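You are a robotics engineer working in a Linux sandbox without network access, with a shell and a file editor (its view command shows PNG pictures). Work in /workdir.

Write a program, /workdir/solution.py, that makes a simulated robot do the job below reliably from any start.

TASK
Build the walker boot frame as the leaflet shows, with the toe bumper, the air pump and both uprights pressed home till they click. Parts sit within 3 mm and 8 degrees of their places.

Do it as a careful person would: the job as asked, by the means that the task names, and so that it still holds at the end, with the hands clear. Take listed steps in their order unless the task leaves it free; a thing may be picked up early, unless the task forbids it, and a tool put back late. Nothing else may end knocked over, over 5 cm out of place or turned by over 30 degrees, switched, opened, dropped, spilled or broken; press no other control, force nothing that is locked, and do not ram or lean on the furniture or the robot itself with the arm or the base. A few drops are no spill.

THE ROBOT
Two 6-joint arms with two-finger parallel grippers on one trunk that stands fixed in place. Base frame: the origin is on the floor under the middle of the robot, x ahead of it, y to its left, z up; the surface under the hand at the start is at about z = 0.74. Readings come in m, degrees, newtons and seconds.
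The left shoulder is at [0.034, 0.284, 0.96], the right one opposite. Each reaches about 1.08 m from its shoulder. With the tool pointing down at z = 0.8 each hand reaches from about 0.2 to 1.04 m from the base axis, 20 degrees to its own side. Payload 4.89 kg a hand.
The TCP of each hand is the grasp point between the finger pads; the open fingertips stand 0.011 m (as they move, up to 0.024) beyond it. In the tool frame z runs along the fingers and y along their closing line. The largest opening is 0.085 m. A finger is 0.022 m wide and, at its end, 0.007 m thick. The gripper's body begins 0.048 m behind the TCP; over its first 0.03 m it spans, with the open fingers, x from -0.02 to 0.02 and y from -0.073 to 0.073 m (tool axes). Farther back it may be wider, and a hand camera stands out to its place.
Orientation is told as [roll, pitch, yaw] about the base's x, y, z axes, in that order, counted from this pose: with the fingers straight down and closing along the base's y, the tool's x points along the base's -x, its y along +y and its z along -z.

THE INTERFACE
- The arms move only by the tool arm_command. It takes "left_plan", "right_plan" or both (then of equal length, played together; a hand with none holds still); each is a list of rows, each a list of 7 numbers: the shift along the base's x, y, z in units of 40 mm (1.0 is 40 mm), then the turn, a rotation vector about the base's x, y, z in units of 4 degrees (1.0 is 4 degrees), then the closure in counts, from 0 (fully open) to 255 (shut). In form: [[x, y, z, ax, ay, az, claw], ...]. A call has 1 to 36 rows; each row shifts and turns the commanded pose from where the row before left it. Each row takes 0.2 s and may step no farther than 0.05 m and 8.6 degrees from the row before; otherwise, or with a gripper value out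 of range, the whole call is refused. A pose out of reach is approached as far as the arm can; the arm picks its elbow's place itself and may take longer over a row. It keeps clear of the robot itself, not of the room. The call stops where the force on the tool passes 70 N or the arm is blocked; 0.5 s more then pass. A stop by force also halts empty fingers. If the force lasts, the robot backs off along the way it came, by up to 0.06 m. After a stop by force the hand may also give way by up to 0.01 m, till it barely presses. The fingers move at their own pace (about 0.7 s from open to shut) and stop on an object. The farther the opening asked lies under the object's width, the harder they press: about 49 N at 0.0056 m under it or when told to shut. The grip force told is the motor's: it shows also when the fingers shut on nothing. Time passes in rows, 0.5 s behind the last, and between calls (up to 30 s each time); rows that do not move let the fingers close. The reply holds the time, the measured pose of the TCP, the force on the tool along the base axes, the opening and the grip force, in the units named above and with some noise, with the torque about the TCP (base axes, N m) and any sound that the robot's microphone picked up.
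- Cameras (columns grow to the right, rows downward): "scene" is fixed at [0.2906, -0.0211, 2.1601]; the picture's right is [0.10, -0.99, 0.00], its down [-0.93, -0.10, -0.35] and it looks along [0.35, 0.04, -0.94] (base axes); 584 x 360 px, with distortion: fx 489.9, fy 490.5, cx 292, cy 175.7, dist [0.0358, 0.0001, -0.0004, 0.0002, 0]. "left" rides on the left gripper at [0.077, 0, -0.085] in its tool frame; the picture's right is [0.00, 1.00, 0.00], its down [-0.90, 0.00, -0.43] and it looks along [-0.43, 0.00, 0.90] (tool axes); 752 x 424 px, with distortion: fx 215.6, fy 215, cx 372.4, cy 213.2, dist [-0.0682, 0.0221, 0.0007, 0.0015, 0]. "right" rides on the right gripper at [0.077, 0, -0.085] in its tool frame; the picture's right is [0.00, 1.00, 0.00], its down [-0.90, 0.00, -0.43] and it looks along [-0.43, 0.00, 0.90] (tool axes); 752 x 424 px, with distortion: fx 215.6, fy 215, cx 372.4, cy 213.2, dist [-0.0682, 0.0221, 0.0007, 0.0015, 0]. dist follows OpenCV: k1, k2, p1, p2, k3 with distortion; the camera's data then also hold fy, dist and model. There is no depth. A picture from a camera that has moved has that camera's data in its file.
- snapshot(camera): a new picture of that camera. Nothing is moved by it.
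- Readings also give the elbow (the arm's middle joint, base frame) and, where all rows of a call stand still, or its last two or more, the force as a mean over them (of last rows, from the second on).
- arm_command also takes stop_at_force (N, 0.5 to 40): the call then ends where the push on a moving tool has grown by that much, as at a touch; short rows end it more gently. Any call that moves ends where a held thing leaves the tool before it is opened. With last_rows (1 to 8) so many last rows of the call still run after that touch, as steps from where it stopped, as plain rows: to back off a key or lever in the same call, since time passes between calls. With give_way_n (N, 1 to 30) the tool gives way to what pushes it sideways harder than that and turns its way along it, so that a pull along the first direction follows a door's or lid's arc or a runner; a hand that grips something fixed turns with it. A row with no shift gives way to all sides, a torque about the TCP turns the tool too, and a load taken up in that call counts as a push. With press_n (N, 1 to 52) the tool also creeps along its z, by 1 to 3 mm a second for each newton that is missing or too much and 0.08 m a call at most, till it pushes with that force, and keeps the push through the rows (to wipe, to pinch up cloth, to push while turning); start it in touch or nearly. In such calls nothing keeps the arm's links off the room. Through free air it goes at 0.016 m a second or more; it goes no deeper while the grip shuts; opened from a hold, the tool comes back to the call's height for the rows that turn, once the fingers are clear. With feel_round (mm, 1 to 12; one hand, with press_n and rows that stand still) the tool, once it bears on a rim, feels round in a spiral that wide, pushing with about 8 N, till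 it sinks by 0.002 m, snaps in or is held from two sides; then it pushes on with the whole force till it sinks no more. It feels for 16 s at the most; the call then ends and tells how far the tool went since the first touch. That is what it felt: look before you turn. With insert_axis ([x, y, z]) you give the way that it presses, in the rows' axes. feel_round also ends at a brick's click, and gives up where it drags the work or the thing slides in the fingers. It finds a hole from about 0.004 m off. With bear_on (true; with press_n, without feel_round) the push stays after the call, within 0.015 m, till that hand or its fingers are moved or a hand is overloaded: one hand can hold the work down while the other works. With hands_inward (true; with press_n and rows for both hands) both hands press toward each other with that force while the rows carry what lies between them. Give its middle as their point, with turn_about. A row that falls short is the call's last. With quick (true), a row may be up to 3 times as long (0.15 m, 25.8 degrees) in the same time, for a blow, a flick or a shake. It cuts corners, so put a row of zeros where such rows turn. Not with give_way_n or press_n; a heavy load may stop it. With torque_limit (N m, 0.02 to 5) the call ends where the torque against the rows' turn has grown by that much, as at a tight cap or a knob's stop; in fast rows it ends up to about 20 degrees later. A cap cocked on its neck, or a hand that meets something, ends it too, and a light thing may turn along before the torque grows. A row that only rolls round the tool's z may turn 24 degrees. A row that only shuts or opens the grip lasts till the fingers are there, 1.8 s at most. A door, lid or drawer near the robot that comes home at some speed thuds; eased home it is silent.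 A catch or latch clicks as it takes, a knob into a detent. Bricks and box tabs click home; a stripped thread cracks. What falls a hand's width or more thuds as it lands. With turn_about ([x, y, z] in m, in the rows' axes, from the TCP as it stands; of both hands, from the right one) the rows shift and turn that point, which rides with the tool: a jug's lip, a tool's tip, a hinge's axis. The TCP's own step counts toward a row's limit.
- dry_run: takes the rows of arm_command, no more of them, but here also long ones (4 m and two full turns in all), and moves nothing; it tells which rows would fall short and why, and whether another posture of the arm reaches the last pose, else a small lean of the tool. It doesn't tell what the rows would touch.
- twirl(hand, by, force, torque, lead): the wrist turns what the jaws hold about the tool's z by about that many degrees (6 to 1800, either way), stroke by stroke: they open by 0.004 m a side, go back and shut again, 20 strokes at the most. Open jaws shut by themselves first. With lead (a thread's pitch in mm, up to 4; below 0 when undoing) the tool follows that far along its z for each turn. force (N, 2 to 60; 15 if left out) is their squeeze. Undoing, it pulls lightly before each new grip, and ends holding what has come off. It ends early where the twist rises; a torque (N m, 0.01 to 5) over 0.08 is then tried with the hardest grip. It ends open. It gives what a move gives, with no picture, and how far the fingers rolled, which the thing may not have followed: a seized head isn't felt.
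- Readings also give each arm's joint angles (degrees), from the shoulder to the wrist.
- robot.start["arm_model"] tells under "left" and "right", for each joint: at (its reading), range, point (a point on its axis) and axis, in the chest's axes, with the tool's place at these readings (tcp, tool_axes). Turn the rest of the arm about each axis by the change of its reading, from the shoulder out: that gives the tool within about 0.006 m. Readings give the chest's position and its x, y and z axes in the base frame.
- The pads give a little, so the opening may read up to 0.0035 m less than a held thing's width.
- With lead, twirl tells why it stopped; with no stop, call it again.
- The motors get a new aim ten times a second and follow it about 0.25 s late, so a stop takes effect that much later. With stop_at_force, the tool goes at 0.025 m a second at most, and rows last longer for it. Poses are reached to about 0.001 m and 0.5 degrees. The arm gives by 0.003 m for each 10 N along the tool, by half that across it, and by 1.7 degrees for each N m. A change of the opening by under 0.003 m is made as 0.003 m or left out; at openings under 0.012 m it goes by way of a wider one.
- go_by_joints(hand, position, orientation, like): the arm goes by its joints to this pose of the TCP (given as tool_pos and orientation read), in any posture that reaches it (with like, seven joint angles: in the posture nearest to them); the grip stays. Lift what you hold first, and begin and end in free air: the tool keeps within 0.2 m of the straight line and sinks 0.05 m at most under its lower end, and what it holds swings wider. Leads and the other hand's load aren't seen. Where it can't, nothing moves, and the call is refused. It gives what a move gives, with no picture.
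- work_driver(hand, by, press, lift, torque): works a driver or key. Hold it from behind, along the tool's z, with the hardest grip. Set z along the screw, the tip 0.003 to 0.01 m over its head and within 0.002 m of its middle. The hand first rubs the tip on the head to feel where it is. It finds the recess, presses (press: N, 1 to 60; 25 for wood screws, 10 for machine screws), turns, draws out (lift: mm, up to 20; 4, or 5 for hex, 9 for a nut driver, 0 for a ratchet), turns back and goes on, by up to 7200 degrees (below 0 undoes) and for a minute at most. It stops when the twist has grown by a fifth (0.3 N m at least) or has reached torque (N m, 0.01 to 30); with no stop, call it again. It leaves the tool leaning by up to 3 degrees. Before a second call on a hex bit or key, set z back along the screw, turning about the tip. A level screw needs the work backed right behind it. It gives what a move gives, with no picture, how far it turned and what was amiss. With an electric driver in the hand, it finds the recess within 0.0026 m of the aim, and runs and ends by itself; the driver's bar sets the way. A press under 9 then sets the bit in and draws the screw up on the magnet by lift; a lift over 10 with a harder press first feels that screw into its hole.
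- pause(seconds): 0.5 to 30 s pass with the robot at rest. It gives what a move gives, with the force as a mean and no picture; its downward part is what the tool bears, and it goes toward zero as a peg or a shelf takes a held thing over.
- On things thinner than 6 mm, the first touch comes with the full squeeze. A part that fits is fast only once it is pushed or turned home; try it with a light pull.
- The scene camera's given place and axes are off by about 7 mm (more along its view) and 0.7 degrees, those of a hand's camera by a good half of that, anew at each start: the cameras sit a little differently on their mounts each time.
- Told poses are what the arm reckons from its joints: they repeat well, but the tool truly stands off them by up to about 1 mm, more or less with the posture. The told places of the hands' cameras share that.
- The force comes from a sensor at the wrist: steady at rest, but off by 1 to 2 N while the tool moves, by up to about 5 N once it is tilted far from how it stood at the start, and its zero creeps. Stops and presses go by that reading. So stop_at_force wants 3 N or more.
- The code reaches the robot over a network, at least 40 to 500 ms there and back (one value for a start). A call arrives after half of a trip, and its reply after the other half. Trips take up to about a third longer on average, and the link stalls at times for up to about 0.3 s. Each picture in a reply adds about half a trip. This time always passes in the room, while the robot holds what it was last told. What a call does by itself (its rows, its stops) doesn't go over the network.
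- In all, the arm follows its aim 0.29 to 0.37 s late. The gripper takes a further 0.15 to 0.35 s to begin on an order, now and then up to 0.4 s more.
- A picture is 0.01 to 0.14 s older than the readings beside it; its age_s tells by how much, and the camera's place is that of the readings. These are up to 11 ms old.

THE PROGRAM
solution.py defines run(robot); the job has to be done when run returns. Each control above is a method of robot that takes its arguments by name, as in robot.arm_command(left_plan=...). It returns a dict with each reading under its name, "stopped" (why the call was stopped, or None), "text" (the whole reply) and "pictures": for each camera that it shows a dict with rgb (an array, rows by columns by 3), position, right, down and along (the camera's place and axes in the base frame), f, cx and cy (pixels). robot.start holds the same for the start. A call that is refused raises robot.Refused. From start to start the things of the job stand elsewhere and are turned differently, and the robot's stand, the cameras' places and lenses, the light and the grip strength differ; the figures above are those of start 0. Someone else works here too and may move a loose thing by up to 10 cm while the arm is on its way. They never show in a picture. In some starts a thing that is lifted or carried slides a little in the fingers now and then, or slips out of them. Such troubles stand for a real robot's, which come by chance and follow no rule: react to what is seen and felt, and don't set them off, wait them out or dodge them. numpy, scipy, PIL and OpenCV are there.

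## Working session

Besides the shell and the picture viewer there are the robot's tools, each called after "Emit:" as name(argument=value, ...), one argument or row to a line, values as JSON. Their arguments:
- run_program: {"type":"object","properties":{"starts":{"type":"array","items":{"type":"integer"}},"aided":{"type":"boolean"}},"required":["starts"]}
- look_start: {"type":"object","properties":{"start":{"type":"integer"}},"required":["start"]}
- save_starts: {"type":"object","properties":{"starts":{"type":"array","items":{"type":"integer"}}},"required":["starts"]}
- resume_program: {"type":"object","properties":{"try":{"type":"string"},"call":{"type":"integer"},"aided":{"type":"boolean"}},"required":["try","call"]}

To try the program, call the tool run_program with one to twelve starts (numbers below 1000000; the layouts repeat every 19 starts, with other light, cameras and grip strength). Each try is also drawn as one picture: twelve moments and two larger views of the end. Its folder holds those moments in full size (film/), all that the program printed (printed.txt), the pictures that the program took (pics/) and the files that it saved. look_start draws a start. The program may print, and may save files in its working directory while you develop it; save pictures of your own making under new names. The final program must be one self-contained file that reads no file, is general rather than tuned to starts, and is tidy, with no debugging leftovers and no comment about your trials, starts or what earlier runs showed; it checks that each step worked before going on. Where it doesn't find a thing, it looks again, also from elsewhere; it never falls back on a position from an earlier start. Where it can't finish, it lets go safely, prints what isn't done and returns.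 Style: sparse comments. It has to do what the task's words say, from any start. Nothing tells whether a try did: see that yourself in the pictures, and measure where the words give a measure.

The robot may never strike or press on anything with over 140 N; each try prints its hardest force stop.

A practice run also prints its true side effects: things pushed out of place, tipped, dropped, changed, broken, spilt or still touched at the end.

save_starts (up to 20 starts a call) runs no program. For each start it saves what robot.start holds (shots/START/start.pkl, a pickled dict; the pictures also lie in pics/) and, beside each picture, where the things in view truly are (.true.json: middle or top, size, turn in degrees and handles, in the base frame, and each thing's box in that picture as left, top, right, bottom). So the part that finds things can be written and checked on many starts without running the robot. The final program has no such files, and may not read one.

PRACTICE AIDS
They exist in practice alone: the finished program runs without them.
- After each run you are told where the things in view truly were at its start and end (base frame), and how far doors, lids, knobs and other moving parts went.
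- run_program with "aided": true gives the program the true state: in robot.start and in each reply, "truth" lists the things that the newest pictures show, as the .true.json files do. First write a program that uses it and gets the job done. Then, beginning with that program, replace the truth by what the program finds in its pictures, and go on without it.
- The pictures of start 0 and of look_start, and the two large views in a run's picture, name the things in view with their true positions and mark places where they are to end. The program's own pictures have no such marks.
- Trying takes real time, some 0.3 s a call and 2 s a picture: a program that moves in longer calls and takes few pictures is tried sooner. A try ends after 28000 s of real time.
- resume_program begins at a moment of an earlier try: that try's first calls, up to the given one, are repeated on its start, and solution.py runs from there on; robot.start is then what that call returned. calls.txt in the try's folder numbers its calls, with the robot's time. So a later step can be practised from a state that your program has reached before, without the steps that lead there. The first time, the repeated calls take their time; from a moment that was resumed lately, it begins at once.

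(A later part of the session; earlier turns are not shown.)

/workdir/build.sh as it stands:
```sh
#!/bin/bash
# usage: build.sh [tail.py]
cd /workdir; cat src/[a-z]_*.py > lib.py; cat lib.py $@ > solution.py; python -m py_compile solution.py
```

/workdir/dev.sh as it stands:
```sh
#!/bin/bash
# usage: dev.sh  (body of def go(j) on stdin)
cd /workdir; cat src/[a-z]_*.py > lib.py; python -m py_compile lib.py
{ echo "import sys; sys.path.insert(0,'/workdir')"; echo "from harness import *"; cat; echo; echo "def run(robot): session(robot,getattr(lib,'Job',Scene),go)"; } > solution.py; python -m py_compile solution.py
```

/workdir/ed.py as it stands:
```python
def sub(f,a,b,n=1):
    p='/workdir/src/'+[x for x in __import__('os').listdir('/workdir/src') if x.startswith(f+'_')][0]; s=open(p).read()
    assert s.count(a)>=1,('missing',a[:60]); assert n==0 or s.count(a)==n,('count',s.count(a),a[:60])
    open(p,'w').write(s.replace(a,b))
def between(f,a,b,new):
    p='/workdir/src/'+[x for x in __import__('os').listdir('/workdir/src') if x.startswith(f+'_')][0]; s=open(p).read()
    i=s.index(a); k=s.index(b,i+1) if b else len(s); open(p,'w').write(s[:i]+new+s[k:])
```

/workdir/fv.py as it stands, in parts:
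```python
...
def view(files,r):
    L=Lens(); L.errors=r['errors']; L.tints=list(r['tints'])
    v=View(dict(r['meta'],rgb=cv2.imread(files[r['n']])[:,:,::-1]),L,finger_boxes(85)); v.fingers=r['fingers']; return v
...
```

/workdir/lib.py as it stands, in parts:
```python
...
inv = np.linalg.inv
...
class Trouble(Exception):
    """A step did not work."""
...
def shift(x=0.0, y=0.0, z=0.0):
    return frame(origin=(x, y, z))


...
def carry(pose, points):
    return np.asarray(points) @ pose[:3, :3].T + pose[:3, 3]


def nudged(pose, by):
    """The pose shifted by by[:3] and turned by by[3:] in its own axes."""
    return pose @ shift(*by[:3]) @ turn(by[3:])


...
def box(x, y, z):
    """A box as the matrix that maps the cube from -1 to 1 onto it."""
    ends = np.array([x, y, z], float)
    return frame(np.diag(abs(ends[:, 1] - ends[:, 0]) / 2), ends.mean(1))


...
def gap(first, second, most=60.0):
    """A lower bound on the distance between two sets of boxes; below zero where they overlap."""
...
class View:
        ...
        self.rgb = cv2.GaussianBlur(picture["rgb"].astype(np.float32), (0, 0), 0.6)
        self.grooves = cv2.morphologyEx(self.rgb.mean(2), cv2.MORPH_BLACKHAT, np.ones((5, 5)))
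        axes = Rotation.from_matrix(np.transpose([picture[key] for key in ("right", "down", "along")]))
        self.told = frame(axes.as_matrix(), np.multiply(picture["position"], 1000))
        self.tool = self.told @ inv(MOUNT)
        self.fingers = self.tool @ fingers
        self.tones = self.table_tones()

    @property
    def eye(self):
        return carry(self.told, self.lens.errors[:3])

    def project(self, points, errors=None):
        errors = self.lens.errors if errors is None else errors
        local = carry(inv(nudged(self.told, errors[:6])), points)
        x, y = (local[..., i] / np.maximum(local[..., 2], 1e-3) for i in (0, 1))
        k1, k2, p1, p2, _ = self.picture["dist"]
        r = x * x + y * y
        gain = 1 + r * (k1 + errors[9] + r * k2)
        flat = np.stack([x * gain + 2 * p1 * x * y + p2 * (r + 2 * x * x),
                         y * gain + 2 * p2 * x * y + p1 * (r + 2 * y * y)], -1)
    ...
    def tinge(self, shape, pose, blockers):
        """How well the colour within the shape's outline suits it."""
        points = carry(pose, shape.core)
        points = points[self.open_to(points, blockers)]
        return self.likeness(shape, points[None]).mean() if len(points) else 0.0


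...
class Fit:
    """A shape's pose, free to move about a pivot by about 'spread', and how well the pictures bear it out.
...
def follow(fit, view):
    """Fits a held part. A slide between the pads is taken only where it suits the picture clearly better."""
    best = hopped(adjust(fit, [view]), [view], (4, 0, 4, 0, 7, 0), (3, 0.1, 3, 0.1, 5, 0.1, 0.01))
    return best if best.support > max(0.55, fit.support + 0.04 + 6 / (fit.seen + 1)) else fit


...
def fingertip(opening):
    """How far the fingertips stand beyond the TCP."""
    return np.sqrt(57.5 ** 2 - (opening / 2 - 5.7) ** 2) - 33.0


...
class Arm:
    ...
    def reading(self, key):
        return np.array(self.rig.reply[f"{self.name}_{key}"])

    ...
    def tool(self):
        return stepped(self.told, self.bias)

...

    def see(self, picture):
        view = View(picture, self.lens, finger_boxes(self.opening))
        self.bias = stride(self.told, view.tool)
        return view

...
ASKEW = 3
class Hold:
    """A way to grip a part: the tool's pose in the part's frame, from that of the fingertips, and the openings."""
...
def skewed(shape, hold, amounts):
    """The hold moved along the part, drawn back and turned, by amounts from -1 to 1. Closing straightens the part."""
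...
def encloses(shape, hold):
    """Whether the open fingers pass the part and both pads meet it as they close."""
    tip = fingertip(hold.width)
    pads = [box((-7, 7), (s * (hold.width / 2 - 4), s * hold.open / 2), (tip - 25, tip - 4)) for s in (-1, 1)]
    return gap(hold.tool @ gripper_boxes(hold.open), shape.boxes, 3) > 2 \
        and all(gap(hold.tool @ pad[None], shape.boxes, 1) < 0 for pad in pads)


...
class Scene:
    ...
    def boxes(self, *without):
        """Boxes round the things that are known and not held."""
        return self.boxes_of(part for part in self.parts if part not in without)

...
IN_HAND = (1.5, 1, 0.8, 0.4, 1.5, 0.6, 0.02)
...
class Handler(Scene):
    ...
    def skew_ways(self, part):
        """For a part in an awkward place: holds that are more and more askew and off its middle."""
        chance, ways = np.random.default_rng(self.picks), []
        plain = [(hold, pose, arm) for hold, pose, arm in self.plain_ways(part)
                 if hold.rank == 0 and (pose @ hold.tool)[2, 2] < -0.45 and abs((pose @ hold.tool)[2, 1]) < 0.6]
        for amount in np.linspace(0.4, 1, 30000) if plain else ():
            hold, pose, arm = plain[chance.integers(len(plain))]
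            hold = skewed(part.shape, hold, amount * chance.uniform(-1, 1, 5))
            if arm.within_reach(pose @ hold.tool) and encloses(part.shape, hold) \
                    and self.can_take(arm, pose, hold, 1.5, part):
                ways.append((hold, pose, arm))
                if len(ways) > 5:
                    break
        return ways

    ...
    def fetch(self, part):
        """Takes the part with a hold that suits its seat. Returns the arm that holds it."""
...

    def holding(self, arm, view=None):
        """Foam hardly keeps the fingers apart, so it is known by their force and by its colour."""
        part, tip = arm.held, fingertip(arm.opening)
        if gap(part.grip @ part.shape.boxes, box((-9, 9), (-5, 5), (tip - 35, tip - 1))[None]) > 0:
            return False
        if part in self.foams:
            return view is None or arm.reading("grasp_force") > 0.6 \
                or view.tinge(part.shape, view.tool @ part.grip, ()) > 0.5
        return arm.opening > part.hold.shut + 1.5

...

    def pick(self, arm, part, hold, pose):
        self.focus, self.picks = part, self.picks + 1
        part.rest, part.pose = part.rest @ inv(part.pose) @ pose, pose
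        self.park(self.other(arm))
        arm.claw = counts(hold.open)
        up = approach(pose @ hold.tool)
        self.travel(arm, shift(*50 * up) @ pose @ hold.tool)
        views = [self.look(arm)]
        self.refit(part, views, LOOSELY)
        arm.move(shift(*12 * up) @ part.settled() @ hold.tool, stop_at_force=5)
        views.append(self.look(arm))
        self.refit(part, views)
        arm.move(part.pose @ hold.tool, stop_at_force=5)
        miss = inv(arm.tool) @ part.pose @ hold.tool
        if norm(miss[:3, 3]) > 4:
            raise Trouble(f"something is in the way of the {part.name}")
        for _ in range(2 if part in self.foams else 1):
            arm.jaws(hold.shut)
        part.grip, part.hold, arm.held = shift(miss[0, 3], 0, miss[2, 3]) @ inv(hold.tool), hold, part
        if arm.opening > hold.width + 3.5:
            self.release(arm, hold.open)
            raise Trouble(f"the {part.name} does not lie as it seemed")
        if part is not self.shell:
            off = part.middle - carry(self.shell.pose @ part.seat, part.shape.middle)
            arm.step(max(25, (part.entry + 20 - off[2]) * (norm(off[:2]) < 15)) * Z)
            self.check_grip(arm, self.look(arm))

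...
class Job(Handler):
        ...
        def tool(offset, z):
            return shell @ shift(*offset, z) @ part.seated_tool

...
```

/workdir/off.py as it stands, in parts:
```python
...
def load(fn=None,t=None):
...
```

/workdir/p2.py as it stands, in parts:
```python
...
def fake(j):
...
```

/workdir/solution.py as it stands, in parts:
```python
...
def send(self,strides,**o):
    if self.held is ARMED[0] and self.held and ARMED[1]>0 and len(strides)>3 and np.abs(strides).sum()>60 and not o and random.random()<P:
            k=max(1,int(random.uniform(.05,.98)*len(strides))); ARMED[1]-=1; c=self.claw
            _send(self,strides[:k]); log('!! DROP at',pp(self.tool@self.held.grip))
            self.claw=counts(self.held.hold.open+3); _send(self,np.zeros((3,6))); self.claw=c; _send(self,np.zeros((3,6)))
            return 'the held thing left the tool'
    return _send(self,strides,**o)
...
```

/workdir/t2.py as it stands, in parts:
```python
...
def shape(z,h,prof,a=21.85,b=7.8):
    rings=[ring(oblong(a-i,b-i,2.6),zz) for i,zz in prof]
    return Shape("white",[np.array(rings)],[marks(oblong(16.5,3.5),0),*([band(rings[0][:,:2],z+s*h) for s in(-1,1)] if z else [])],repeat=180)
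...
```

View /workdir/v/a.png

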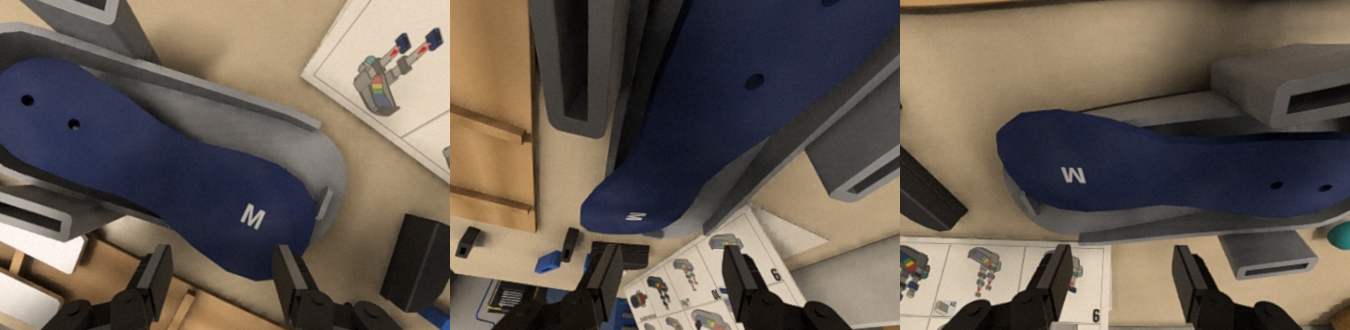

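```bash
cd /workdir && export OMP_NUM_THREADS=1 && python - <<'E'
from ed import *
between('g','    def holding(self, arm, view=None):','    def pick(self, arm, part, hold, pose):','''    def between_pads(self, arm, grip):
        tip = fingertip(arm.opening)
        return gap(grip @ arm.held.shape.boxes, box((-9, 9), (-5, 5), (tip - 35, tip - 1))[None]) <= 0

    def holding(self, arm, view=None):
        """Foam hardly keeps the fingers apart, so it is known by their force and by its colour."""
        part = arm.held
        if not self.between_pads(arm, part.grip):
            return False
        if part in self.foams:
            return view is None or arm.squeezing or view.tinge(part.shape, view.tool @ part.grip, ()) > 0.5
        return arm.opening > part.hold.shut + 1.5

    def check_grip(self, arm, view):
        """Measures how the part sits in the fingers. Says whether the picture showed that."""
        part = arm.held
        squash = min(1.0, arm.opening / part.soft) if part.soft and part.hold.width > 35 else 1.0
        fit = Fit(part.shape, view.tool @ part.grip, IN_HAND, self.boxes(), view.tool @ shift(z=12), squash)
        fit = follow(fit, view) if self.holding(arm, view) else fit
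        grip, felt = inv(view.tool) @ fit.pose, part in self.foams and arm.squeezing
        shown = fit.support > 0.25 and (self.between_pads(arm, grip) or not felt)
        if shown:
            part.grip = grip
        if not self.holding(arm, view):
            raise Trouble(f"the {part.name} is not in the fingers")
        return shown

''')
sub('d','''    def see(self, picture):''','''    @property
    def squeezing(self):
        return self.reading("grasp_force") > 0.6

    def see(self, picture):''')
E
./build.sh; grep -n "def between\b" -A8 ed.py; sed -n '/def between_pads/,/def pick/p' lib.py | tail -8; sed -n '/^def gap/,/^def hidden/p' lib.py
cat > b1.py <<'E'
import off,lib
from lib import *
j=off.load('runs/048_start1056/stop_insole.pkl'); p=j.insole
print(inv(j.shell.pose)@p.pose)
S=inv(j.shell.pose)@p.pose
for x,w in ((16,35.7),(50,33.7),(66,31),(82,28.6),(97,29),(125,35),(146,42),(170,46),(205,38),(214,30)):
    print(x,carry(S,np.array([[x,-w,0],[x,-w,8],[x,w,0],[x,w,8]])).round(1).tolist())
E
python b1.py
```

```text
5:def between(f,a,b,new):
6-    p='/workdir/src/'+[x for x in __import__('os').listdir('/workdir/src') if x.startswith(f+'_')][0]; s=open(p).read()
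7-    i=s.index(a); k=s.index(b,i+1) if b else len(s); open(p,'w').write(s[:i]+new+s[k:])
        shown = fit.support > 0.25 and (self.between_pads(arm, grip) or not felt)
        if shown:
            part.grip = grip
        if not self.holding(arm, view):
            raise Trouble(f"the {part.name} is not in the fingers")
        return shown

    def pick(self, arm, part, hold, pose):
def gap(first, second, most=60.0):
    """A lower bound on the distance between two sets of boxes; below zero where they overlap."""
    spans = [abs(boxes[:, :3, :3]).sum(2) for boxes in (first, second)]
    rough = abs(first[:, None, :3, 3] - second[None, :, :3, 3]) - spans[0][:, None] - spans[1][None]
    i, j = np.nonzero(rough.max(2) < most)
    if not len(i):
        return most
    a, b = first[i, :3, :3].swapaxes(1, 2), second[j, :3, :3].swapaxes(1, 2)
    axes = unit(np.concatenate([a, b, np.cross(a[:, :, None], b[:, None]).reshape(-1, 9, 3)], 1))
    sizes = abs(axes @ np.concatenate([a, b], 1).swapaxes(1, 2)).sum(2)
    offsets = abs(axes @ (first[i, :3, 3] - second[j, :3, 3])[..., None])[..., 0]
    return min(most, np.where(norm(axes, axis=2) > 0.99, offsets - sizes, -np.inf).max(1).min())


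def hidden(eye, points, boxes, slack=2.0):
[[  1.    0.1   0.2 -75.4]
 [ -0.2   1.    0.2   3.1]
 [ -0.1  -0.2   1.   67.9]
 [  0.    0.    0.    1. ]]
16 [[-65.0, -34.1, 74.1], [-63.7, -32.4, 81.8], [-54.7, 34.5, 57.3], [-53.3, 36.2, 65.0]]
50 [[-31.6, -38.3, 69.0], [-30.2, -36.6, 76.7], [-21.8, 26.5, 53.2], [-20.4, 28.2, 60.9]]
66 [[-15.6, -38.6, 66.3], [-14.3, -36.9, 74.0], [-6.6, 21.0, 51.7], [-5.2, 22.7, 59.4]]
82 [[0.3, -39.2, 63.5], [1.7, -37.5, 71.2], [8.6, 15.8, 50.1], [10.0, 17.5, 57.8]]
97 [[14.9, -42.2, 61.6], [16.2, -40.6, 69.3], [23.3, 13.5, 48.0], [24.7, 15.2, 55.7]]
125 [[41.3, -53.1, 59.3], [42.7, -51.4, 67.0], [51.5, 14.2, 42.8], [52.8, 15.9, 50.6]]
146 [[60.7, -63.6, 58.1], [62.1, -61.9, 65.8], [72.9, 17.2, 38.4], [74.3, 18.8, 46.1]]
170 [[83.5, -71.7, 55.8], [84.9, -70.1, 63.5], [96.9, 16.7, 34.2], [98.3, 18.4, 41.9]]
205 [[118.8, -70.4, 49.2], [120.2, -68.7, 56.9], [129.8, 2.7, 31.4], [131.2, 4.4, 39.1]]
214 [[128.7, -64.3, 46.1], [130.1, -62.6, 53.8], [137.5, -6.6, 32.1], [138.8, -4.9, 39.8]]
```

```bash
cd /workdir && export OMP_NUM_THREADS=1 && python - <<'E'
from ed import *
between('e','def skewed(','def encloses(','''def skewed(shape, hold, amounts):
    """The hold moved along the part, in or out, and turned, by amounts from -1 to 1. Closing straightens the part."""
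    along, back, tilt, lean, twist = amounts * [0.35 * shape.size.max(), 1, 24, 10, 22]
    back *= 7 + hold.width / 2 * abs(np.sin(np.radians(tilt)))
    tips = shift(*along * np.eye(3)[shape.size.argmax()]) @ hold.tool @ shift(z=fingertip(hold.width) - back)
    spare = 3.5 + 0.2 * max(abs(tilt), abs(twist))
    return Hold(nudged(tips, [0, 0, 0, tilt, lean, twist]), hold.width, spare, hold.width - hold.shut, ASKEW)


''')
E
./build.sh; cat > b1.py <<'E'
import off,lib,time
from lib import *
from p2 import fake
j=off.load('runs/048_start1056/stop_insole.pkl'); p=j.insole
t=time.time(); W=j.skew_ways(p); print(len(W),time.time()-t)
for h,pose,a in W:
    T=pose@h.tool; print(a.name,(inv(j.shell.pose)@T)[:3,3],h.tool[:3,3],T[:3,2]*100,Rotation.from_matrix(h.tool[:3,:3]).as_euler('xyz',degrees=True),h.open)
log=fake(j)
try: j.fetch(p)
except Trouble as e: print(e)
print(log)
E
python b1.py; cat p6.py | head -40
```

```text
6 0.6361696720123291
left [  5.5 -10.   77.9] [ 79.9   3.2 -12.8] [ -6.4 -13.5 -98.9] [ 7.8 16.4 -5.9] 69
right [ 7.7 -9.8 76.8] [ 82.1   2.4 -12.1] [ -9.3  65.6 -74.9] [ 10.1 -33.2  -5.4] 69
left [ 23.8 -12.2  76.9] [ 98.2   2.4 -14.6] [ -7.5 -38.8 -91.9] [ -5.1 -30.9 176.3] 69
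right [ 37.6 -13.3  74.3] [112.2  -0.9  22.1] [-14.4  78.4 -60.3] [179.7 -44.6 176.6] 71
right [ 37.6 -15.2  74.5] [112.6   2.8 -14. ] [ -8.4  58.8 -80.5] [  -7.2   29.1 -178.1] 69
right [ 28.8 -13.7  73.5] [103.9   2.4 -11.8] [ -5.7  81.  -58.3] [ -0.3 -47.6  10.4] 73
['ry53r3', '>(735,-69,762)', 'push', 'ly0r0']
"""p6.py N [why]: small parts fallen into or behind the shell; offline planning"""
import off,time,sys,collections
from p2 import fake
from lib import *
from multiprocessing import Pool
def case(seed):
    rng=np.random.default_rng(seed); j=off.layout(seed%19); j.shell.pose=shift(895,80,740)@turn(Z,-78)
    p=j.sleeves[[0,2,4][seed%3]]
    for q in j.steps[:j.steps.index(p)]: q.placed=True
    k=rng.choice(4,p=[.12,.7,.06,.12]); rot=[np.eye(4),turn(X,90),turn(Y,90),turn(X,180)][k]
    while 1:
        loc=(rng.uniform(-100,110),rng.uniform(-30,30),0) if seed%4 else (rng.uniform(-110,110),rng.uniform(65,120),0)
        at=carry(j.shell.pose,loc)[:2]; yaw=rng.uniform(0,180)
        P=j.lowered(p,shift(*at)@turn(Z,yaw-78)@rot@shift(*-p.shape.middle))
        if gap(P@p.shape.boxes,j.upstanding(p))>0 and gap(P@p.shape.boxes,j.boxes(p))>-1: break
    p.pose=p.rest=P
    return j,p,'%d %s %s at(%.0f,%.0f) yaw%.0f'%(seed,p.name[4:8],['up','side','end','down'][k],*loc[:2],yaw)
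def one(seed):
    j,p,tag=case(seed); log=fake(j); t=time.process_time()
    try: j.fetch(p); return 'push' if 'push' in ''.join(log) else 'ok',tag,time.process_time()-t
    except Trouble: pass
    c=collections.Counter()
    for h,al,a in itertools.product(p.spares,p.alike,j.arms):
        T=p.pose@al@h.tool
        if T[2,2]>-.45 or abs(T[2,1])>.6: continue
        U,B=j.ground(p),j.upstanding(p)
        if not all(gap(b,U,0)>-1 and gap(b,B,3)>1.5 for b in (shift(*z*approach(T))@T@gripper_boxes(h.open) for z in (0,20,60,100,140))): continue
        c['reach' if a.solve(T) is None or a.solve(shift(*50*approach(T))@T) is None else 'arm' if not j.fits(a,T,h,1.5,p) else 'sight' if not j.can_take(a,p.pose@al,h,1.5,p) else 'good']+=1
    return 'bad',tag+' '+str(dict(c))+''.join(log),time.process_time()-t
if __name__=='__main__':
    with Pool(2) as P: R=P.map(one,range(int(sys.argv[1])),1)
    if 'why' in sys.argv: print(*[t for r,t,_ in R if r=='bad'],sep='\n')
    print('inside',collections.Counter(r for i,(r,*_) in enumerate(R) if i%4),'behind',collections.Counter(r for i,(r,*_) in enumerate(R) if not i%4),'cpu max %.0f'%max(r[2] for r in R))
```

```bash
cd /workdir && export OMP_NUM_THREADS=1 && timeout 280 python p6.py 60; mkdir -p /tmp/old && cat src_v7/[a-z]_*.py > /tmp/old/lib.py && cp p6.py p2.py off.py /tmp/old/ && cd /tmp/old && timeout 280 python p6.py 60
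```

```text
(no output)
```

```bash
cd /workdir; pgrep -af 'p6.py' | head; export OMP_NUM_THREADS=1; (time timeout 560 python p6.py 24) 2>&1 | tail -6
```

```text
inside Counter({'push': 8, 'ok': 6, 'bad': 4}) behind Counter({'bad': 5, 'push': 1}) cpu max 20

real	2m29.088s
user	4m52.780s
sys	0m0.366s
```

```bash
export OMP_NUM_THREADS=1; mkdir -p /tmp/old && cd /workdir && cat src_v7/[a-z]_*.py > /tmp/old/lib.py && cp p6.py p2.py off.py /tmp/old/ && cd /tmp/old && (time timeout 560 python p6.py 24 why) 2>&1 | tail -16
```

```text
0 wide side at(69,115) yaw109 {'reach': 336}
2 tip side at(-37,19) yaw17 {}
4 narr down at(2,119) yaw15 {'reach': 320}
6 wide side at(-28,-8) yaw67 {}
8 tip side at(107,83) yaw142 {'reach': 68}
16 narr side at(-69,103) yaw28 {'reach': 80}
20 tip side at(107,103) yaw81 {'reach': 128}
22 narr side at(-31,-17) yaw143 {}
inside Counter({'push': 9, 'ok': 6, 'bad': 3}) behind Counter({'bad': 5, 'push': 1}) cpu max 20

real	2m19.355s
user	4m34.053s
sys	0m0.288s
```

```bash
cd /workdir && export OMP_NUM_THREADS=1 && python - <<'E'
from ed import *
between('e','def skewed(','def encloses(','''def skewed(shape, pose, hold, amounts):
    """The hold moved along the part, drawn back and turned, by amounts from -1 to 1. Closing straightens the part."""
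    along, back, tilt, lean, twist = amounts * [0.35 * shape.size.max(), 7, 24, 10, 22]
    tips = shift(*along * np.eye(3)[shape.size.argmax()]) @ hold.tool @ shift(z=fingertip(hold.width))
    turned = nudged(tips, [0, 0, 0, tilt, lean, twist])
    sag = hold.width / 2 * (abs((pose @ turned)[2, 1]) - abs((pose @ tips)[2, 1]))
    spare = 3.5 + 0.2 * max(abs(tilt), abs(twist))
    return Hold(turned @ shift(z=-abs(back) - sag), hold.width, spare, hold.width - hold.shut, ASKEW)


''')
sub('g','skewed(part.shape, hold, amount','skewed(part.shape, pose, hold, amount')
E
./build.sh; python b1.py; timeout 500 python p6.py 24 why | tail -12
```

```text
6 0.7180638313293457
left [ 5.5 -9.5 78.1] [ 79.8   2.8 -13.1] [ -6.4 -13.5 -98.9] [ 7.8 16.4 -5.9] 69
left [15.9 -9.2 78.9] [89.8 -1.2 23.7] [-13.3 -39.8 -90.8] [ 178.1   30.9 -176.7] 67
left [ 12.9 -11.3  74.8] [87.7 -2.6 18.9] [ -4.9  -9.  -99.5] [168.5  12.  175.2] 70
left [ 20.6 -10.   78.3] [94.6 -1.1 23.8] [-13.4 -42.3 -89.6] [ 178.3   32.5 -177. ] 67
left [ 13.8 -11.5  73. ] [88.9 -2.3 17.2] [ -4.6 -15.4 -98.7] [169.4  16.5 179.1] 74
left [ 19.6 -12.2  73.5] [94.6 -2.2 18.5] [ -6.8 -20.7 -97.6] [169.4  18.8 174.6] 74
['ly25r3', '>(735,-69,762)', 'push', 'ly0r0']
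0 wide side at(69,115) yaw109 {'reach': 336}
2 tip side at(-37,19) yaw17 {}
4 narr down at(2,119) yaw15 {'reach': 320}
6 wide side at(-28,-8) yaw67 {}
8 tip side at(107,83) yaw142 {'reach': 68}
9 wide end at(-40,6) yaw140 {}
10 narr down at(-56,20) yaw27 {}
16 narr side at(-69,103) yaw28 {'reach': 80}
20 tip side at(107,103) yaw81 {'reach': 128}
22 narr side at(-31,-17) yaw143 {}
inside Counter({'push': 7, 'ok': 6, 'bad': 5}) behind Counter({'bad': 5, 'push': 1}) cpu max 22
```

```bash
cd /workdir && export OMP_NUM_THREADS=1 && python - <<'E'
from ed import *
between('e','def skewed(','def encloses(','''def skewed(shape, pose, hold, amounts):
    """The hold moved along the part, drawn back and turned, by amounts from -1 to 1. Closing straightens the part."""
    along, back, tilt, lean, twist = amounts * [0.35 * shape.size.max(), 7, 24, 10, 22]
    slope = np.arcsin((pose @ hold.tool)[2, 1])
    back = abs(back) + hold.width / 2 * (abs(np.sin(slope - np.radians(tilt))) - abs(np.sin(slope)))
    tips = shift(*along * np.eye(3)[shape.size.argmax()]) @ hold.tool @ shift(z=fingertip(hold.width) - back)
    spare = 3.5 + 0.2 * max(abs(tilt), abs(twist))
    return Hold(nudged(tips, [0, 0, 0, tilt, lean, twist]), hold.width, spare, hold.width - hold.shut, ASKEW)


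''')
E
./build.sh; python b1.py; timeout 500 python p6.py 24 | tail -1
```

```text
6 0.5656054019927979
left [  5.5 -10.   77.8] [ 79.9   3.2 -12.7] [ -6.4 -13.5 -98.9] [ 7.8 16.4 -5.9] 69
right [ 16.8 -10.4  77. ] [91.1 -1.7 21.8] [ -9.3  80.5 -58.6] [-178.1   46.7   -4.8] 72
left [16.2 -9.5 78.3] [90.1 -1.2 23.1] [-13.3 -39.8 -90.8] [ 178.1   30.9 -176.7] 67
left [ 23.8 -12.2  76.9] [ 98.2   2.4 -14.5] [ -7.5 -38.8 -91.9] [ -5.1 -30.9 176.3] 69
right [ 38.6 -13.3  75. ] [113.1  -0.9  23. ] [-14.4  78.4 -60.3] [179.7 -44.6 176.6] 71
right [ 30.7 -13.7  74.9] [105.5   2.4 -13.4] [ -5.7  81.  -58.3] [ -0.3 -47.6  10.4] 73
['ry54r3', '>(735,-69,762)', 'push', 'ly0r0']
inside Counter({'push': 9, 'ok': 6, 'bad': 3}) behind Counter({'bad': 5, 'push': 1}) cpu max 21
```

```bash
cd /workdir && sed 's/and not o and random.random()<P:/and not o and norm((self.tool[:3,3]+np.array(strides)[:,:3].sum(0)-JOB[0].shell.middle)[:2])<110 and random.random()<P:/; s/random.uniform(.05,.98)/random.uniform(LO,.98)/' drop2.txt > drop3.txt && { cat drop3.txt; echo "SEED=5; P=1; LO=.5; LAST='red wedge'; N=lambda p: 2 if p.name=='insole' else 1"; } | ./dev.sh && grep -n 'LO' solution.py | cut -c1-150
```

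```text
8:            k=max(1,int(random.uniform(LO,.98)*len(strides))); ARMED[1]-=1; c=self.claw
30:SEED=5; P=1; LO=.5; LAST='red wedge'; N=lambda p: 2 if p.name=='insole' else 1
```

Emit:
run_program(
  starts=[1056,1057,1058,1060,1061,1063,1064,1065],
  aided=true,
)

```text
start 1056: the program ran to its end; ended at 866 s after 367 calls; force stops 0; side effects: none; picture: runs/049_start1056/film.png
truly, at the start (base frame, m): boot shell middle [0.895, 0.081, 0.787], turned -91.0 degrees; foam insole middle [0.736, -0.07, 0.762], turned -87.0 degrees; green heel wedge middle [0.805, 0.454, 0.744], turned -70.0 degrees; yellow heel wedge middle [0.942, 0.407, 0.744], turned -86.0 degrees; red heel wedge middle [0.675, 0.401, 0.744], turned -80.0 degrees; wide strap guide middle [0.7, -0.28, 0.754], turned -105.0 degrees; narrow strap guide middle [0.823, -0.299, 0.754], turned -115.0 degrees; upright tip middle [0.954, -0.266, 0.752], turned -88.0 degrees; wide strap guide middle [0.847, -0.203, 0.754], turned -88.0 degrees; narrow strap guide middle [0.894, -0.281, 0.754], turned -82.0 degrees; upright tip middle [0.958, -0.39, 0.752], turned -96.0 degrees; toe bumper middle [0.928, -0.192, 0.758], turned -69.0 degrees; air pump middle [0.988, 0.288, 0.757], turned -80.0 degrees; boot upright middle [0.685, 0.209, 0.761], turned 3.0 degrees; boot upright middle [0.761, 0.212, 0.761], turned 3.0 degrees; boot parts board middle [0.73, 0.063, 0.749], turned -87.0 degrees
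truly, at the end (base frame, m): boot shell middle [0.897, 0.08, 0.787], turned -78.0 degrees; foam insole middle [0.898, 0.075, 0.776], turned -78.0 degrees; green heel wedge middle [0.888, 0.123, 0.784], turned -77.0 degrees; yellow heel wedge middle [0.884, 0.136, 0.793], turned -78.0 degrees; red heel wedge middle [0.826, 0.262, 0.745], turned -143.0 degrees; wide strap guide middle [0.7, -0.28, 0.754], turned -105.0 degrees; narrow strap guide middle [0.823, -0.299, 0.754], turned -115.0 degrees; upright tip middle [0.954, -0.266, 0.752], turned -88.0 degrees; wide strap guide middle [0.847, -0.203, 0.754], turned -88.0 degrees; narrow strap guide middle [0.894, -0.281, 0.754], turned -82.0 degrees; upright tip middle [0.958, -0.39, 0.752], turned -96.0 degrees; toe bumper middle [0.928, -0.192, 0.758], turned -69.0 degrees; air pump middle [0.988, 0.288, 0.757], turned -80.0 degrees; boot upright middle [0.685, 0.209, 0.761], turned 3.0 degrees; boot upright middle [0.761, 0.212, 0.761], turned 3.0 degrees
STOPPED the red wedge could not be put in its place
missing ['red wedge', 'pump', 'bumper', 'far upright', 'near upright', 'far wide guide', 'near wide guide', 'far narrow guide', 'near narrow guide', 'far tip', 'near tip']

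start 1057: the program ran to its end; ended at 752 s after 313 calls; force stops 0; side effects: none; picture: runs/049_start1057/film.png
truly, at the start (base frame, m): boot shell middle [0.937, 0.058, 0.787], turned -95.0 degrees; foam insole middle [0.719, -0.097, 0.762], turned -90.0 degrees; green heel wedge middle [0.788, 0.461, 0.744], turned -98.0 degrees; yellow heel wedge middle [0.896, 0.475, 0.744], turned -87.0 degrees; red heel wedge middle [0.682, 0.438, 0.744], turned -71.0 degrees; wide strap guide middle [0.706, -0.288, 0.754], turned -105.0 degrees; narrow strap guide middle [0.813, -0.238, 0.754], turned -97.0 degrees; upright tip middle [0.998, -0.167, 0.752], turned -115.0 degrees; wide strap guide middle [0.767, -0.292, 0.754], turned -86.0 degrees; narrow strap guide middle [0.863, -0.285, 0.754], turned -98.0 degrees; upright tip middle [0.962, -0.34, 0.752], turned -83.0 degrees; toe bumper middle [0.845, -0.147, 0.758], turned -87.0 degrees; air pump middle [0.905, 0.326, 0.757], turned -96.0 degrees; boot upright middle [0.683, 0.184, 0.761], turned 0.0 degrees; boot upright middle [0.759, 0.184, 0.761], turned 0.0 degrees; boot parts board middle [0.72, 0.036, 0.749], turned -90.0 degrees
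truly, at the end (base frame, m): boot shell middle [0.896, 0.08, 0.788], turned -78.0 degrees; foam insole middle [0.897, 0.074, 0.776], turned -78.0 degrees; green heel wedge middle [0.864, 0.37, 0.744], turned -61.0 degrees; yellow heel wedge middle [0.896, 0.475, 0.744], turned -87.0 degrees; red heel wedge middle [0.682, 0.438, 0.744], turned -71.0 degrees; wide strap guide middle [0.705, -0.289, 0.754], turned -104.0 degrees; narrow strap guide middle [0.813, -0.238, 0.754], turned -97.0 degrees; upright tip middle [0.998, -0.167, 0.752], turned -115.0 degrees; wide strap guide middle [0.767, -0.292, 0.754], turned -86.0 degrees; narrow strap guide middle [0.863, -0.285, 0.754], turned -98.0 degrees; upright tip middle [0.962, -0.34, 0.752], turned -83.0 degrees; toe bumper middle [0.831, 0.329, 0.758], turned 46.0 degrees; air pump middle [0.78, 0.422, 0.757], turned -28.0 degrees; boot upright middle [0.661, 0.17, 0.761], turned -12.0 degrees; boot upright middle [0.736, 0.155, 0.761], turned -13.0 degrees
STOPPED the green wedge could not be put in its place
missing ['green wedge', 'yellow wedge', 'red wedge', 'pump', 'bumper', 'far upright', 'near upright', 'far wide guide', 'near wide guide', 'far narrow guide', 'near narrow guide', 'far tip', 'near tip']

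start 1058: the program ran to its end; ended at 452 s after 221 calls; force stops 0; side effects: none; picture: runs/049_start1058/film.png
truly, at the start (base frame, m): boot shell middle [0.871, 0.034, 0.787], turned -92.0 degrees; foam insole middle [0.706, -0.09, 0.762], turned -91.0 degrees; green heel wedge middle [0.799, 0.454, 0.744], turned -104.0 degrees; yellow heel wedge middle [1.021, 0.315, 0.744], turned -66.0 degrees; red heel wedge middle [0.686, 0.412, 0.744], turned -112.0 degrees; wide strap guide middle [0.706, -0.293, 0.754], turned -94.0 degrees; narrow strap guide middle [0.831, -0.299, 0.754], turned -88.0 degrees; upright tip middle [0.94, -0.265, 0.752], turned -90.0 degrees; wide strap guide middle [0.749, -0.329, 0.754], turned -85.0 degrees; narrow strap guide middle [0.891, -0.262, 0.754], turned -112.0 degrees; upright tip middle [0.934, -0.343, 0.752], turned -108.0 degrees; toe bumper middle [0.869, -0.177, 0.758], turned -94.0 degrees; air pump middle [1.015, 0.161, 0.757], turned -93.0 degrees; boot upright middle [0.674, 0.191, 0.761], turned -1.0 degrees; boot upright middle [0.75, 0.19, 0.761], turned -1.0 degrees; boot parts board middle [0.709, 0.043, 0.749], turned -91.0 degrees
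truly, at the end (base frame, m): boot shell middle [0.894, 0.081, 0.787], turned -78.0 degrees; foam insole middle [0.895, 0.075, 0.776], turned -78.0 degrees; green heel wedge middle [0.934, 0.236, 0.744], turned -51.0 degrees; yellow heel wedge middle [1.021, 0.315, 0.744], turned -66.0 degrees; red heel wedge middle [0.686, 0.412, 0.744], turned -112.0 degrees; wide strap guide middle [0.706, -0.293, 0.754], turned -94.0 degrees; narrow strap guide middle [0.831, -0.299, 0.754], turned -88.0 degrees; upright tip middle [0.94, -0.265, 0.752], turned -90.0 degrees; wide strap guide middle [0.749, -0.329, 0.754], turned -85.0 degrees; narrow strap guide middle [0.891, -0.262, 0.754], turned -112.0 degrees; upright tip middle [0.934, -0.343, 0.752], turned -108.0 degrees; toe bumper middle [0.869, -0.177, 0.758], turned -94.0 degrees; air pump middle [1.015, 0.161, 0.757], turned -93.0 degrees; boot upright middle [0.674, 0.191, 0.761], turned -1.0 degrees; boot upright middle [0.75, 0.19, 0.761], turned -1.0 degrees
STOPPED the green wedge could not be put in its place
missing ['green wedge', 'yellow wedge', 'red wedge', 'pump', 'bumper', 'far upright', 'near upright', 'far wide guide', 'near wide guide', 'far narrow guide', 'near narrow guide', 'far tip', 'near tip']

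start 1060: the program ran to its end; ended at 587 s after 345 calls; force stops 0; side effects: none; picture: runs/049_start1060/film.png
truly, at the start (base frame, m): boot shell middle [0.927, 0.085, 0.787], turned -84.0 degrees; foam insole middle [0.735, -0.102, 0.762], turned -84.0 degrees; green heel wedge middle [0.787, 0.417, 0.744], turned -80.0 degrees; yellow heel wedge middle [0.909, 0.411, 0.744], turned -101.0 degrees; red heel wedge middle [0.694, 0.456, 0.744], turned -98.0 degrees; wide strap guide middle [0.691, -0.329, 0.754], turned -106.0 degrees; narrow strap guide middle [0.809, -0.305, 0.754], turned -103.0 degrees; upright tip middle [0.996, -0.21, 0.752], turned -103.0 degrees; wide strap guide middle [0.748, -0.356, 0.754], turned -78.0 degrees; narrow strap guide middle [0.864, -0.331, 0.754], turned -82.0 degrees; upright tip middle [0.929, -0.297, 0.752], turned -127.0 degrees; toe bumper middle [0.917, -0.184, 0.758], turned -93.0 degrees; air pump middle [0.966, 0.297, 0.757], turned -86.0 degrees; boot upright middle [0.669, 0.173, 0.761], turned 6.0 degrees; boot upright middle [0.744, 0.181, 0.761], turned 6.0 degrees; boot parts board middle [0.721, 0.03, 0.749], turned -84.0 degrees
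truly, at the end (base frame, m): boot shell middle [0.895, 0.081, 0.787], turned -78.0 degrees; foam insole middle [0.896, 0.074, 0.776], turned -78.0 degrees; green heel wedge middle [0.886, 0.124, 0.784], turned -78.0 degrees; yellow heel wedge middle [0.883, 0.136, 0.793], turned -78.0 degrees; red heel wedge middle [0.88, 0.149, 0.802], turned -78.0 degrees; wide strap guide middle [0.691, -0.329, 0.754], turned -106.0 degrees; narrow strap guide middle [0.809, -0.305, 0.754], turned -103.0 degrees; upright tip middle [0.996, -0.21, 0.752], turned -103.0 degrees; wide strap guide middle [0.748, -0.356, 0.754], turned -78.0 degrees; narrow strap guide middle [0.864, -0.331, 0.754], turned -82.0 degrees; upright tip middle [0.929, -0.297, 0.752], turned -127.0 degrees; toe bumper middle [0.917, -0.184, 0.758], turned -93.0 degrees; air pump middle [0.966, 0.297, 0.757], turned -86.0 degrees; boot upright middle [0.669, 0.173, 0.761], turned 6.0 degrees; boot upright middle [0.745, 0.181, 0.761], turned 5.0 degrees; boot parts board middle [0.722, 0.03, 0.749], turned -84.0 degrees

start 1061: the program ran to its end; ended at 711 s after 330 calls; force stops 0; side effects: none; picture: runs/049_start1061/film.png
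truly, at the start (base frame, m): boot shell middle [0.938, 0.084, 0.787], turned -92.0 degrees; foam insole middle [0.736, -0.114, 0.762], turned -91.0 degrees; green heel wedge middle [0.8, 0.406, 0.744], turned -73.0 degrees; yellow heel wedge middle [0.975, 0.44, 0.744], turned -110.0 degrees; red heel wedge middle [0.691, 0.468, 0.744], turned -93.0 degrees; wide strap guide middle [0.675, -0.343, 0.754], turned -86.0 degrees; narrow strap guide middle [0.81, -0.32, 0.754], turned -64.0 degrees; upright tip middle [0.944, -0.226, 0.752], turned -79.0 degrees; wide strap guide middle [0.654, -0.241, 0.754], turned -87.0 degrees; narrow strap guide middle [0.861, -0.35, 0.754], turned -83.0 degrees; upright tip middle [0.854, -0.247, 0.752], turned -73.0 degrees; toe bumper middle [0.87, -0.149, 0.758], turned -121.0 degrees; air pump middle [0.906, 0.301, 0.757], turned -71.0 degrees; boot upright middle [0.702, 0.167, 0.761], turned -1.0 degrees; boot upright middle [0.778, 0.166, 0.761], turned -1.0 degrees; boot parts board middle [0.738, 0.019, 0.749], turned -91.0 degrees
truly, at the end (base frame, m): boot shell middle [0.906, 0.083, 0.787], turned -78.0 degrees; foam insole middle [0.908, 0.076, 0.776], turned -78.0 degrees; green heel wedge middle [0.897, 0.126, 0.784], turned -78.0 degrees; yellow heel wedge middle [0.977, 0.213, 0.744], turned -70.0 degrees; red heel wedge middle [0.691, 0.468, 0.744], turned -93.0 degrees; wide strap guide middle [0.675, -0.343, 0.754], turned -86.0 degrees; narrow strap guide middle [0.81, -0.32, 0.754], turned -64.0 degrees; upright tip middle [0.944, -0.226, 0.752], turned -79.0 degrees; wide strap guide middle [0.654, -0.241, 0.754], turned -87.0 degrees; narrow strap guide middle [0.861, -0.35, 0.754], turned -83.0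 degrees; upright tip middle [0.854, -0.247, 0.752], turned -73.0 degrees; toe bumper middle [0.869, -0.154, 0.758], turned -113.0 degrees; air pump middle [0.906, 0.301, 0.757], turned -71.0 degrees; boot upright middle [0.702, 0.167, 0.761], turned -1.0 degrees; boot upright middle [0.778, 0.166, 0.761], turned -1.0 degrees
STOPPED the yellow wedge could not be put in its place
missing ['yellow wedge', 'red wedge', 'pump', 'bumper', 'far upright', 'near upright', 'far wide guide', 'near wide guide', 'far narrow guide', 'near narrow guide', 'far tip', 'near tip']

start 1063: the program ran to its end; ended at 415 s after 189 calls; force stops 0; side effects: none; picture: runs/049_start1063/film.png
truly, at the start (base frame, m): boot shell middle [0.863, 0.067, 0.787], turned -89.0 degrees; foam insole middle [0.705, -0.075, 0.762], turned -89.0 degrees; green heel wedge middle [0.82, 0.439, 0.744], turned -90.0 degrees; yellow heel wedge middle [0.936, 0.333, 0.744], turned -58.0 degrees; red heel wedge middle [0.711, 0.42, 0.744], turned -70.0 degrees; wide strap guide middle [0.695, -0.318, 0.754], turned -96.0 degrees; narrow strap guide middle [0.82, -0.346, 0.754], turned -100.0 degrees; upright tip middle [0.933, -0.273, 0.752], turned -65.0 degrees; wide strap guide middle [0.773, -0.327, 0.754], turned -85.0 degrees; narrow strap guide middle [0.885, -0.342, 0.754], turned -100.0 degrees; upright tip middle [0.943, -0.394, 0.752], turned -109.0 degrees; toe bumper middle [0.839, -0.219, 0.758], turned -120.0 degrees; air pump middle [1.036, 0.307, 0.757], turned -60.0 degrees; boot upright middle [0.662, 0.205, 0.761], turned 1.0 degrees; boot upright middle [0.738, 0.206, 0.761], turned 1.0 degrees; boot parts board middle [0.702, 0.058, 0.749], turned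 -89.0 degrees
truly, at the end (base frame, m): boot shell middle [0.894, 0.08, 0.787], turned -78.0 degrees; foam insole middle [0.895, 0.074, 0.776], turned -78.0 degrees; green heel wedge middle [0.933, 0.275, 0.75], turned -78.0 degrees; yellow heel wedge middle [0.936, 0.333, 0.744], turned -58.0 degrees; red heel wedge middle [0.711, 0.42, 0.744], turned -70.0 degrees; wide strap guide middle [0.695, -0.318, 0.754], turned -96.0 degrees; narrow strap guide middle [0.82, -0.346, 0.754], turned -100.0 degrees; upright tip middle [0.933, -0.273, 0.752], turned -65.0 degrees; wide strap guide middle [0.773, -0.327, 0.754], turned -85.0 degrees; narrow strap guide middle [0.885, -0.342, 0.754], turned -100.0 degrees; upright tip middle [0.943, -0.394, 0.752], turned -109.0 degrees; toe bumper middle [0.839, -0.219, 0.758], turned -120.0 degrees; air pump middle [1.036, 0.307, 0.757], turned -60.0 degrees; boot upright middle [0.662, 0.205, 0.761], turned 1.0 degrees; boot upright middle [0.738, 0.206, 0.761], turned 1.0 degrees
STOPPED the green wedge could not be put in its place
missing ['green wedge', 'yellow wedge', 'red wedge', 'pump', 'bumper', 'far upright', 'near upright', 'far wide guide', 'near wide guide', 'far narrow guide', 'near narrow guide', 'far tip', 'near tip']

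start 1064: the program ran to its end; ended at 640 s after 294 calls; force stops 0; side effects: none; picture: runs/049_start1064/film.png
truly, at the start (base frame, m): boot shell middle [0.902, 0.089, 0.787], turned -94.0 degrees; foam insole middle [0.726, -0.091, 0.762], turned -91.0 degrees; green heel wedge middle [0.802, 0.469, 0.744], turned -98.0 degrees; yellow heel wedge middle [0.906, 0.406, 0.744], turned -115.0 degrees; red heel wedge middle [0.688, 0.439, 0.744], turned -67.0 degrees; wide strap guide middle [0.683, -0.346, 0.754], turned -108.0 degrees; narrow strap guide middle [0.793, -0.314, 0.754], turned -74.0 degrees; upright tip middle [0.961, -0.21, 0.752], turned -101.0 degrees; wide strap guide middle [0.74, -0.333, 0.754], turned -92.0 degrees; narrow strap guide middle [0.852, -0.345, 0.754], turned -102.0 degrees; upright tip middle [0.932, -0.364, 0.752], turned -125.0 degrees; toe bumper middle [0.884, -0.169, 0.758], turned -96.0 degrees; air pump middle [1.047, 0.268, 0.757], turned -98.0 degrees; boot upright middle [0.695, 0.19, 0.761], turned -1.0 degrees; boot upright middle [0.771, 0.188, 0.761], turned -1.0 degrees; boot parts board middle [0.73, 0.042, 0.749], turned -91.0 degrees
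truly, at the end (base frame, m): boot shell middle [0.894, 0.081, 0.787], turned -78.0 degrees; foam insole middle [0.896, 0.074, 0.776], turned -78.0 degrees; green heel wedge middle [0.928, 0.233, 0.744], turned -48.0 degrees; yellow heel wedge middle [0.906, 0.406, 0.744], turned -115.0 degrees; red heel wedge middle [0.688, 0.439, 0.744], turned -67.0 degrees; wide strap guide middle [0.683, -0.346, 0.754], turned -108.0 degrees; narrow strap guide middle [0.793, -0.314, 0.754], turned -74.0 degrees; upright tip middle [0.961, -0.21, 0.752], turned -101.0 degrees; wide strap guide middle [0.74, -0.333, 0.754], turned -92.0 degrees; narrow strap guide middle [0.852, -0.345, 0.754], turned -102.0 degrees; upright tip middle [0.932, -0.364, 0.752], turned -125.0 degrees; toe bumper middle [0.884, -0.169, 0.758], turned -96.0 degrees; air pump middle [1.047, 0.268, 0.757], turned -98.0 degrees; boot upright middle [0.695, 0.19, 0.761], turned -1.0 degrees; boot upright middle [0.771, 0.188, 0.761], turned -1.0 degrees
STOPPED the green wedge could not be put in its place
missing ['green wedge', 'yellow wedge', 'red wedge', 'pump', 'bumper', 'far upright', 'near upright', 'far wide guide', 'near wide guide', 'far narrow guide', 'near narrow guide', 'far tip', 'near tip']

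start 1065: the program ran to its end; ended at 1132 s after 501 calls; force stops 0; side effects: none; picture: runs/049_start1065/film.png
truly, at the start (base frame, m): boot shell middle [0.904, 0.036, 0.787], turned -102.0 degrees; foam insole middle [0.712, -0.116, 0.762], turned -89.0 degrees; green heel wedge middle [0.793, 0.421, 0.744], turned -76.0 degrees; yellow heel wedge middle [0.921, 0.417, 0.744], turned -128.0 degrees; red heel wedge middle [0.687, 0.454, 0.744], turned -79.0 degrees; wide strap guide middle [0.665, -0.336, 0.754], turned -104.0 degrees; narrow strap guide middle [0.82, -0.289, 0.754], turned -81.0 degrees; upright tip middle [0.993, -0.251, 0.752], turned -121.0 degrees; wide strap guide middle [0.732, -0.34, 0.754], turned -104.0 degrees; narrow strap guide middle [0.882, -0.294, 0.754], turned -113.0 degrees; upright tip middle [0.907, -0.377, 0.752], turned -119.0 degrees; toe bumper middle [0.872, -0.177, 0.758], turned -99.0 degrees; air pump middle [0.819, 0.281, 0.757], turned -112.0 degrees; boot upright middle [0.67, 0.164, 0.761], turned 1.0 degrees; boot upright middle [0.746, 0.165, 0.761], turned 1.0 degrees; boot parts board middle [0.71, 0.017, 0.749], turned -89.0 degrees
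truly, at the end (base frame, m): boot shell middle [0.896, 0.078, 0.788], turned -79.0 degrees; foam insole middle [0.897, 0.072, 0.776], turned -79.0 degrees; green heel wedge middle [0.859, 0.327, 0.744], turned -74.0 degrees; yellow heel wedge middle [0.921, 0.417, 0.744], turned -128.0 degrees; red heel wedge middle [0.687, 0.454, 0.744], turned -79.0 degrees; wide strap guide middle [0.665, -0.336, 0.754], turned -104.0 degrees; narrow strap guide middle [0.82, -0.289, 0.754], turned -81.0 degrees; upright tip middle [0.993, -0.251, 0.752], turned -121.0 degrees; wide strap guide middle [0.732, -0.34, 0.754], turned -104.0 degrees; narrow strap guide middle [0.882, -0.294, 0.754], turned -113.0 degrees; upright tip middle [0.907, -0.377, 0.752], turned -119.0 degrees; toe bumper middle [0.874, -0.178, 0.758], turned -98.0 degrees; air pump middle [0.819, 0.281, 0.757], turned -112.0 degrees; boot upright middle [0.67, 0.164, 0.761], turned 1.0 degrees; boot upright middle [0.746, 0.166, 0.761], turned 1.0 degrees
STOPPED the green wedge could not be put in its place
missing ['green wedge', 'yellow wedge', 'red wedge', 'pump', 'bumper', 'far upright', 'near upright', 'far wide guide', 'near wide guide', 'far narrow guide', 'near narrow guide', 'far tip', 'near tip']
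```

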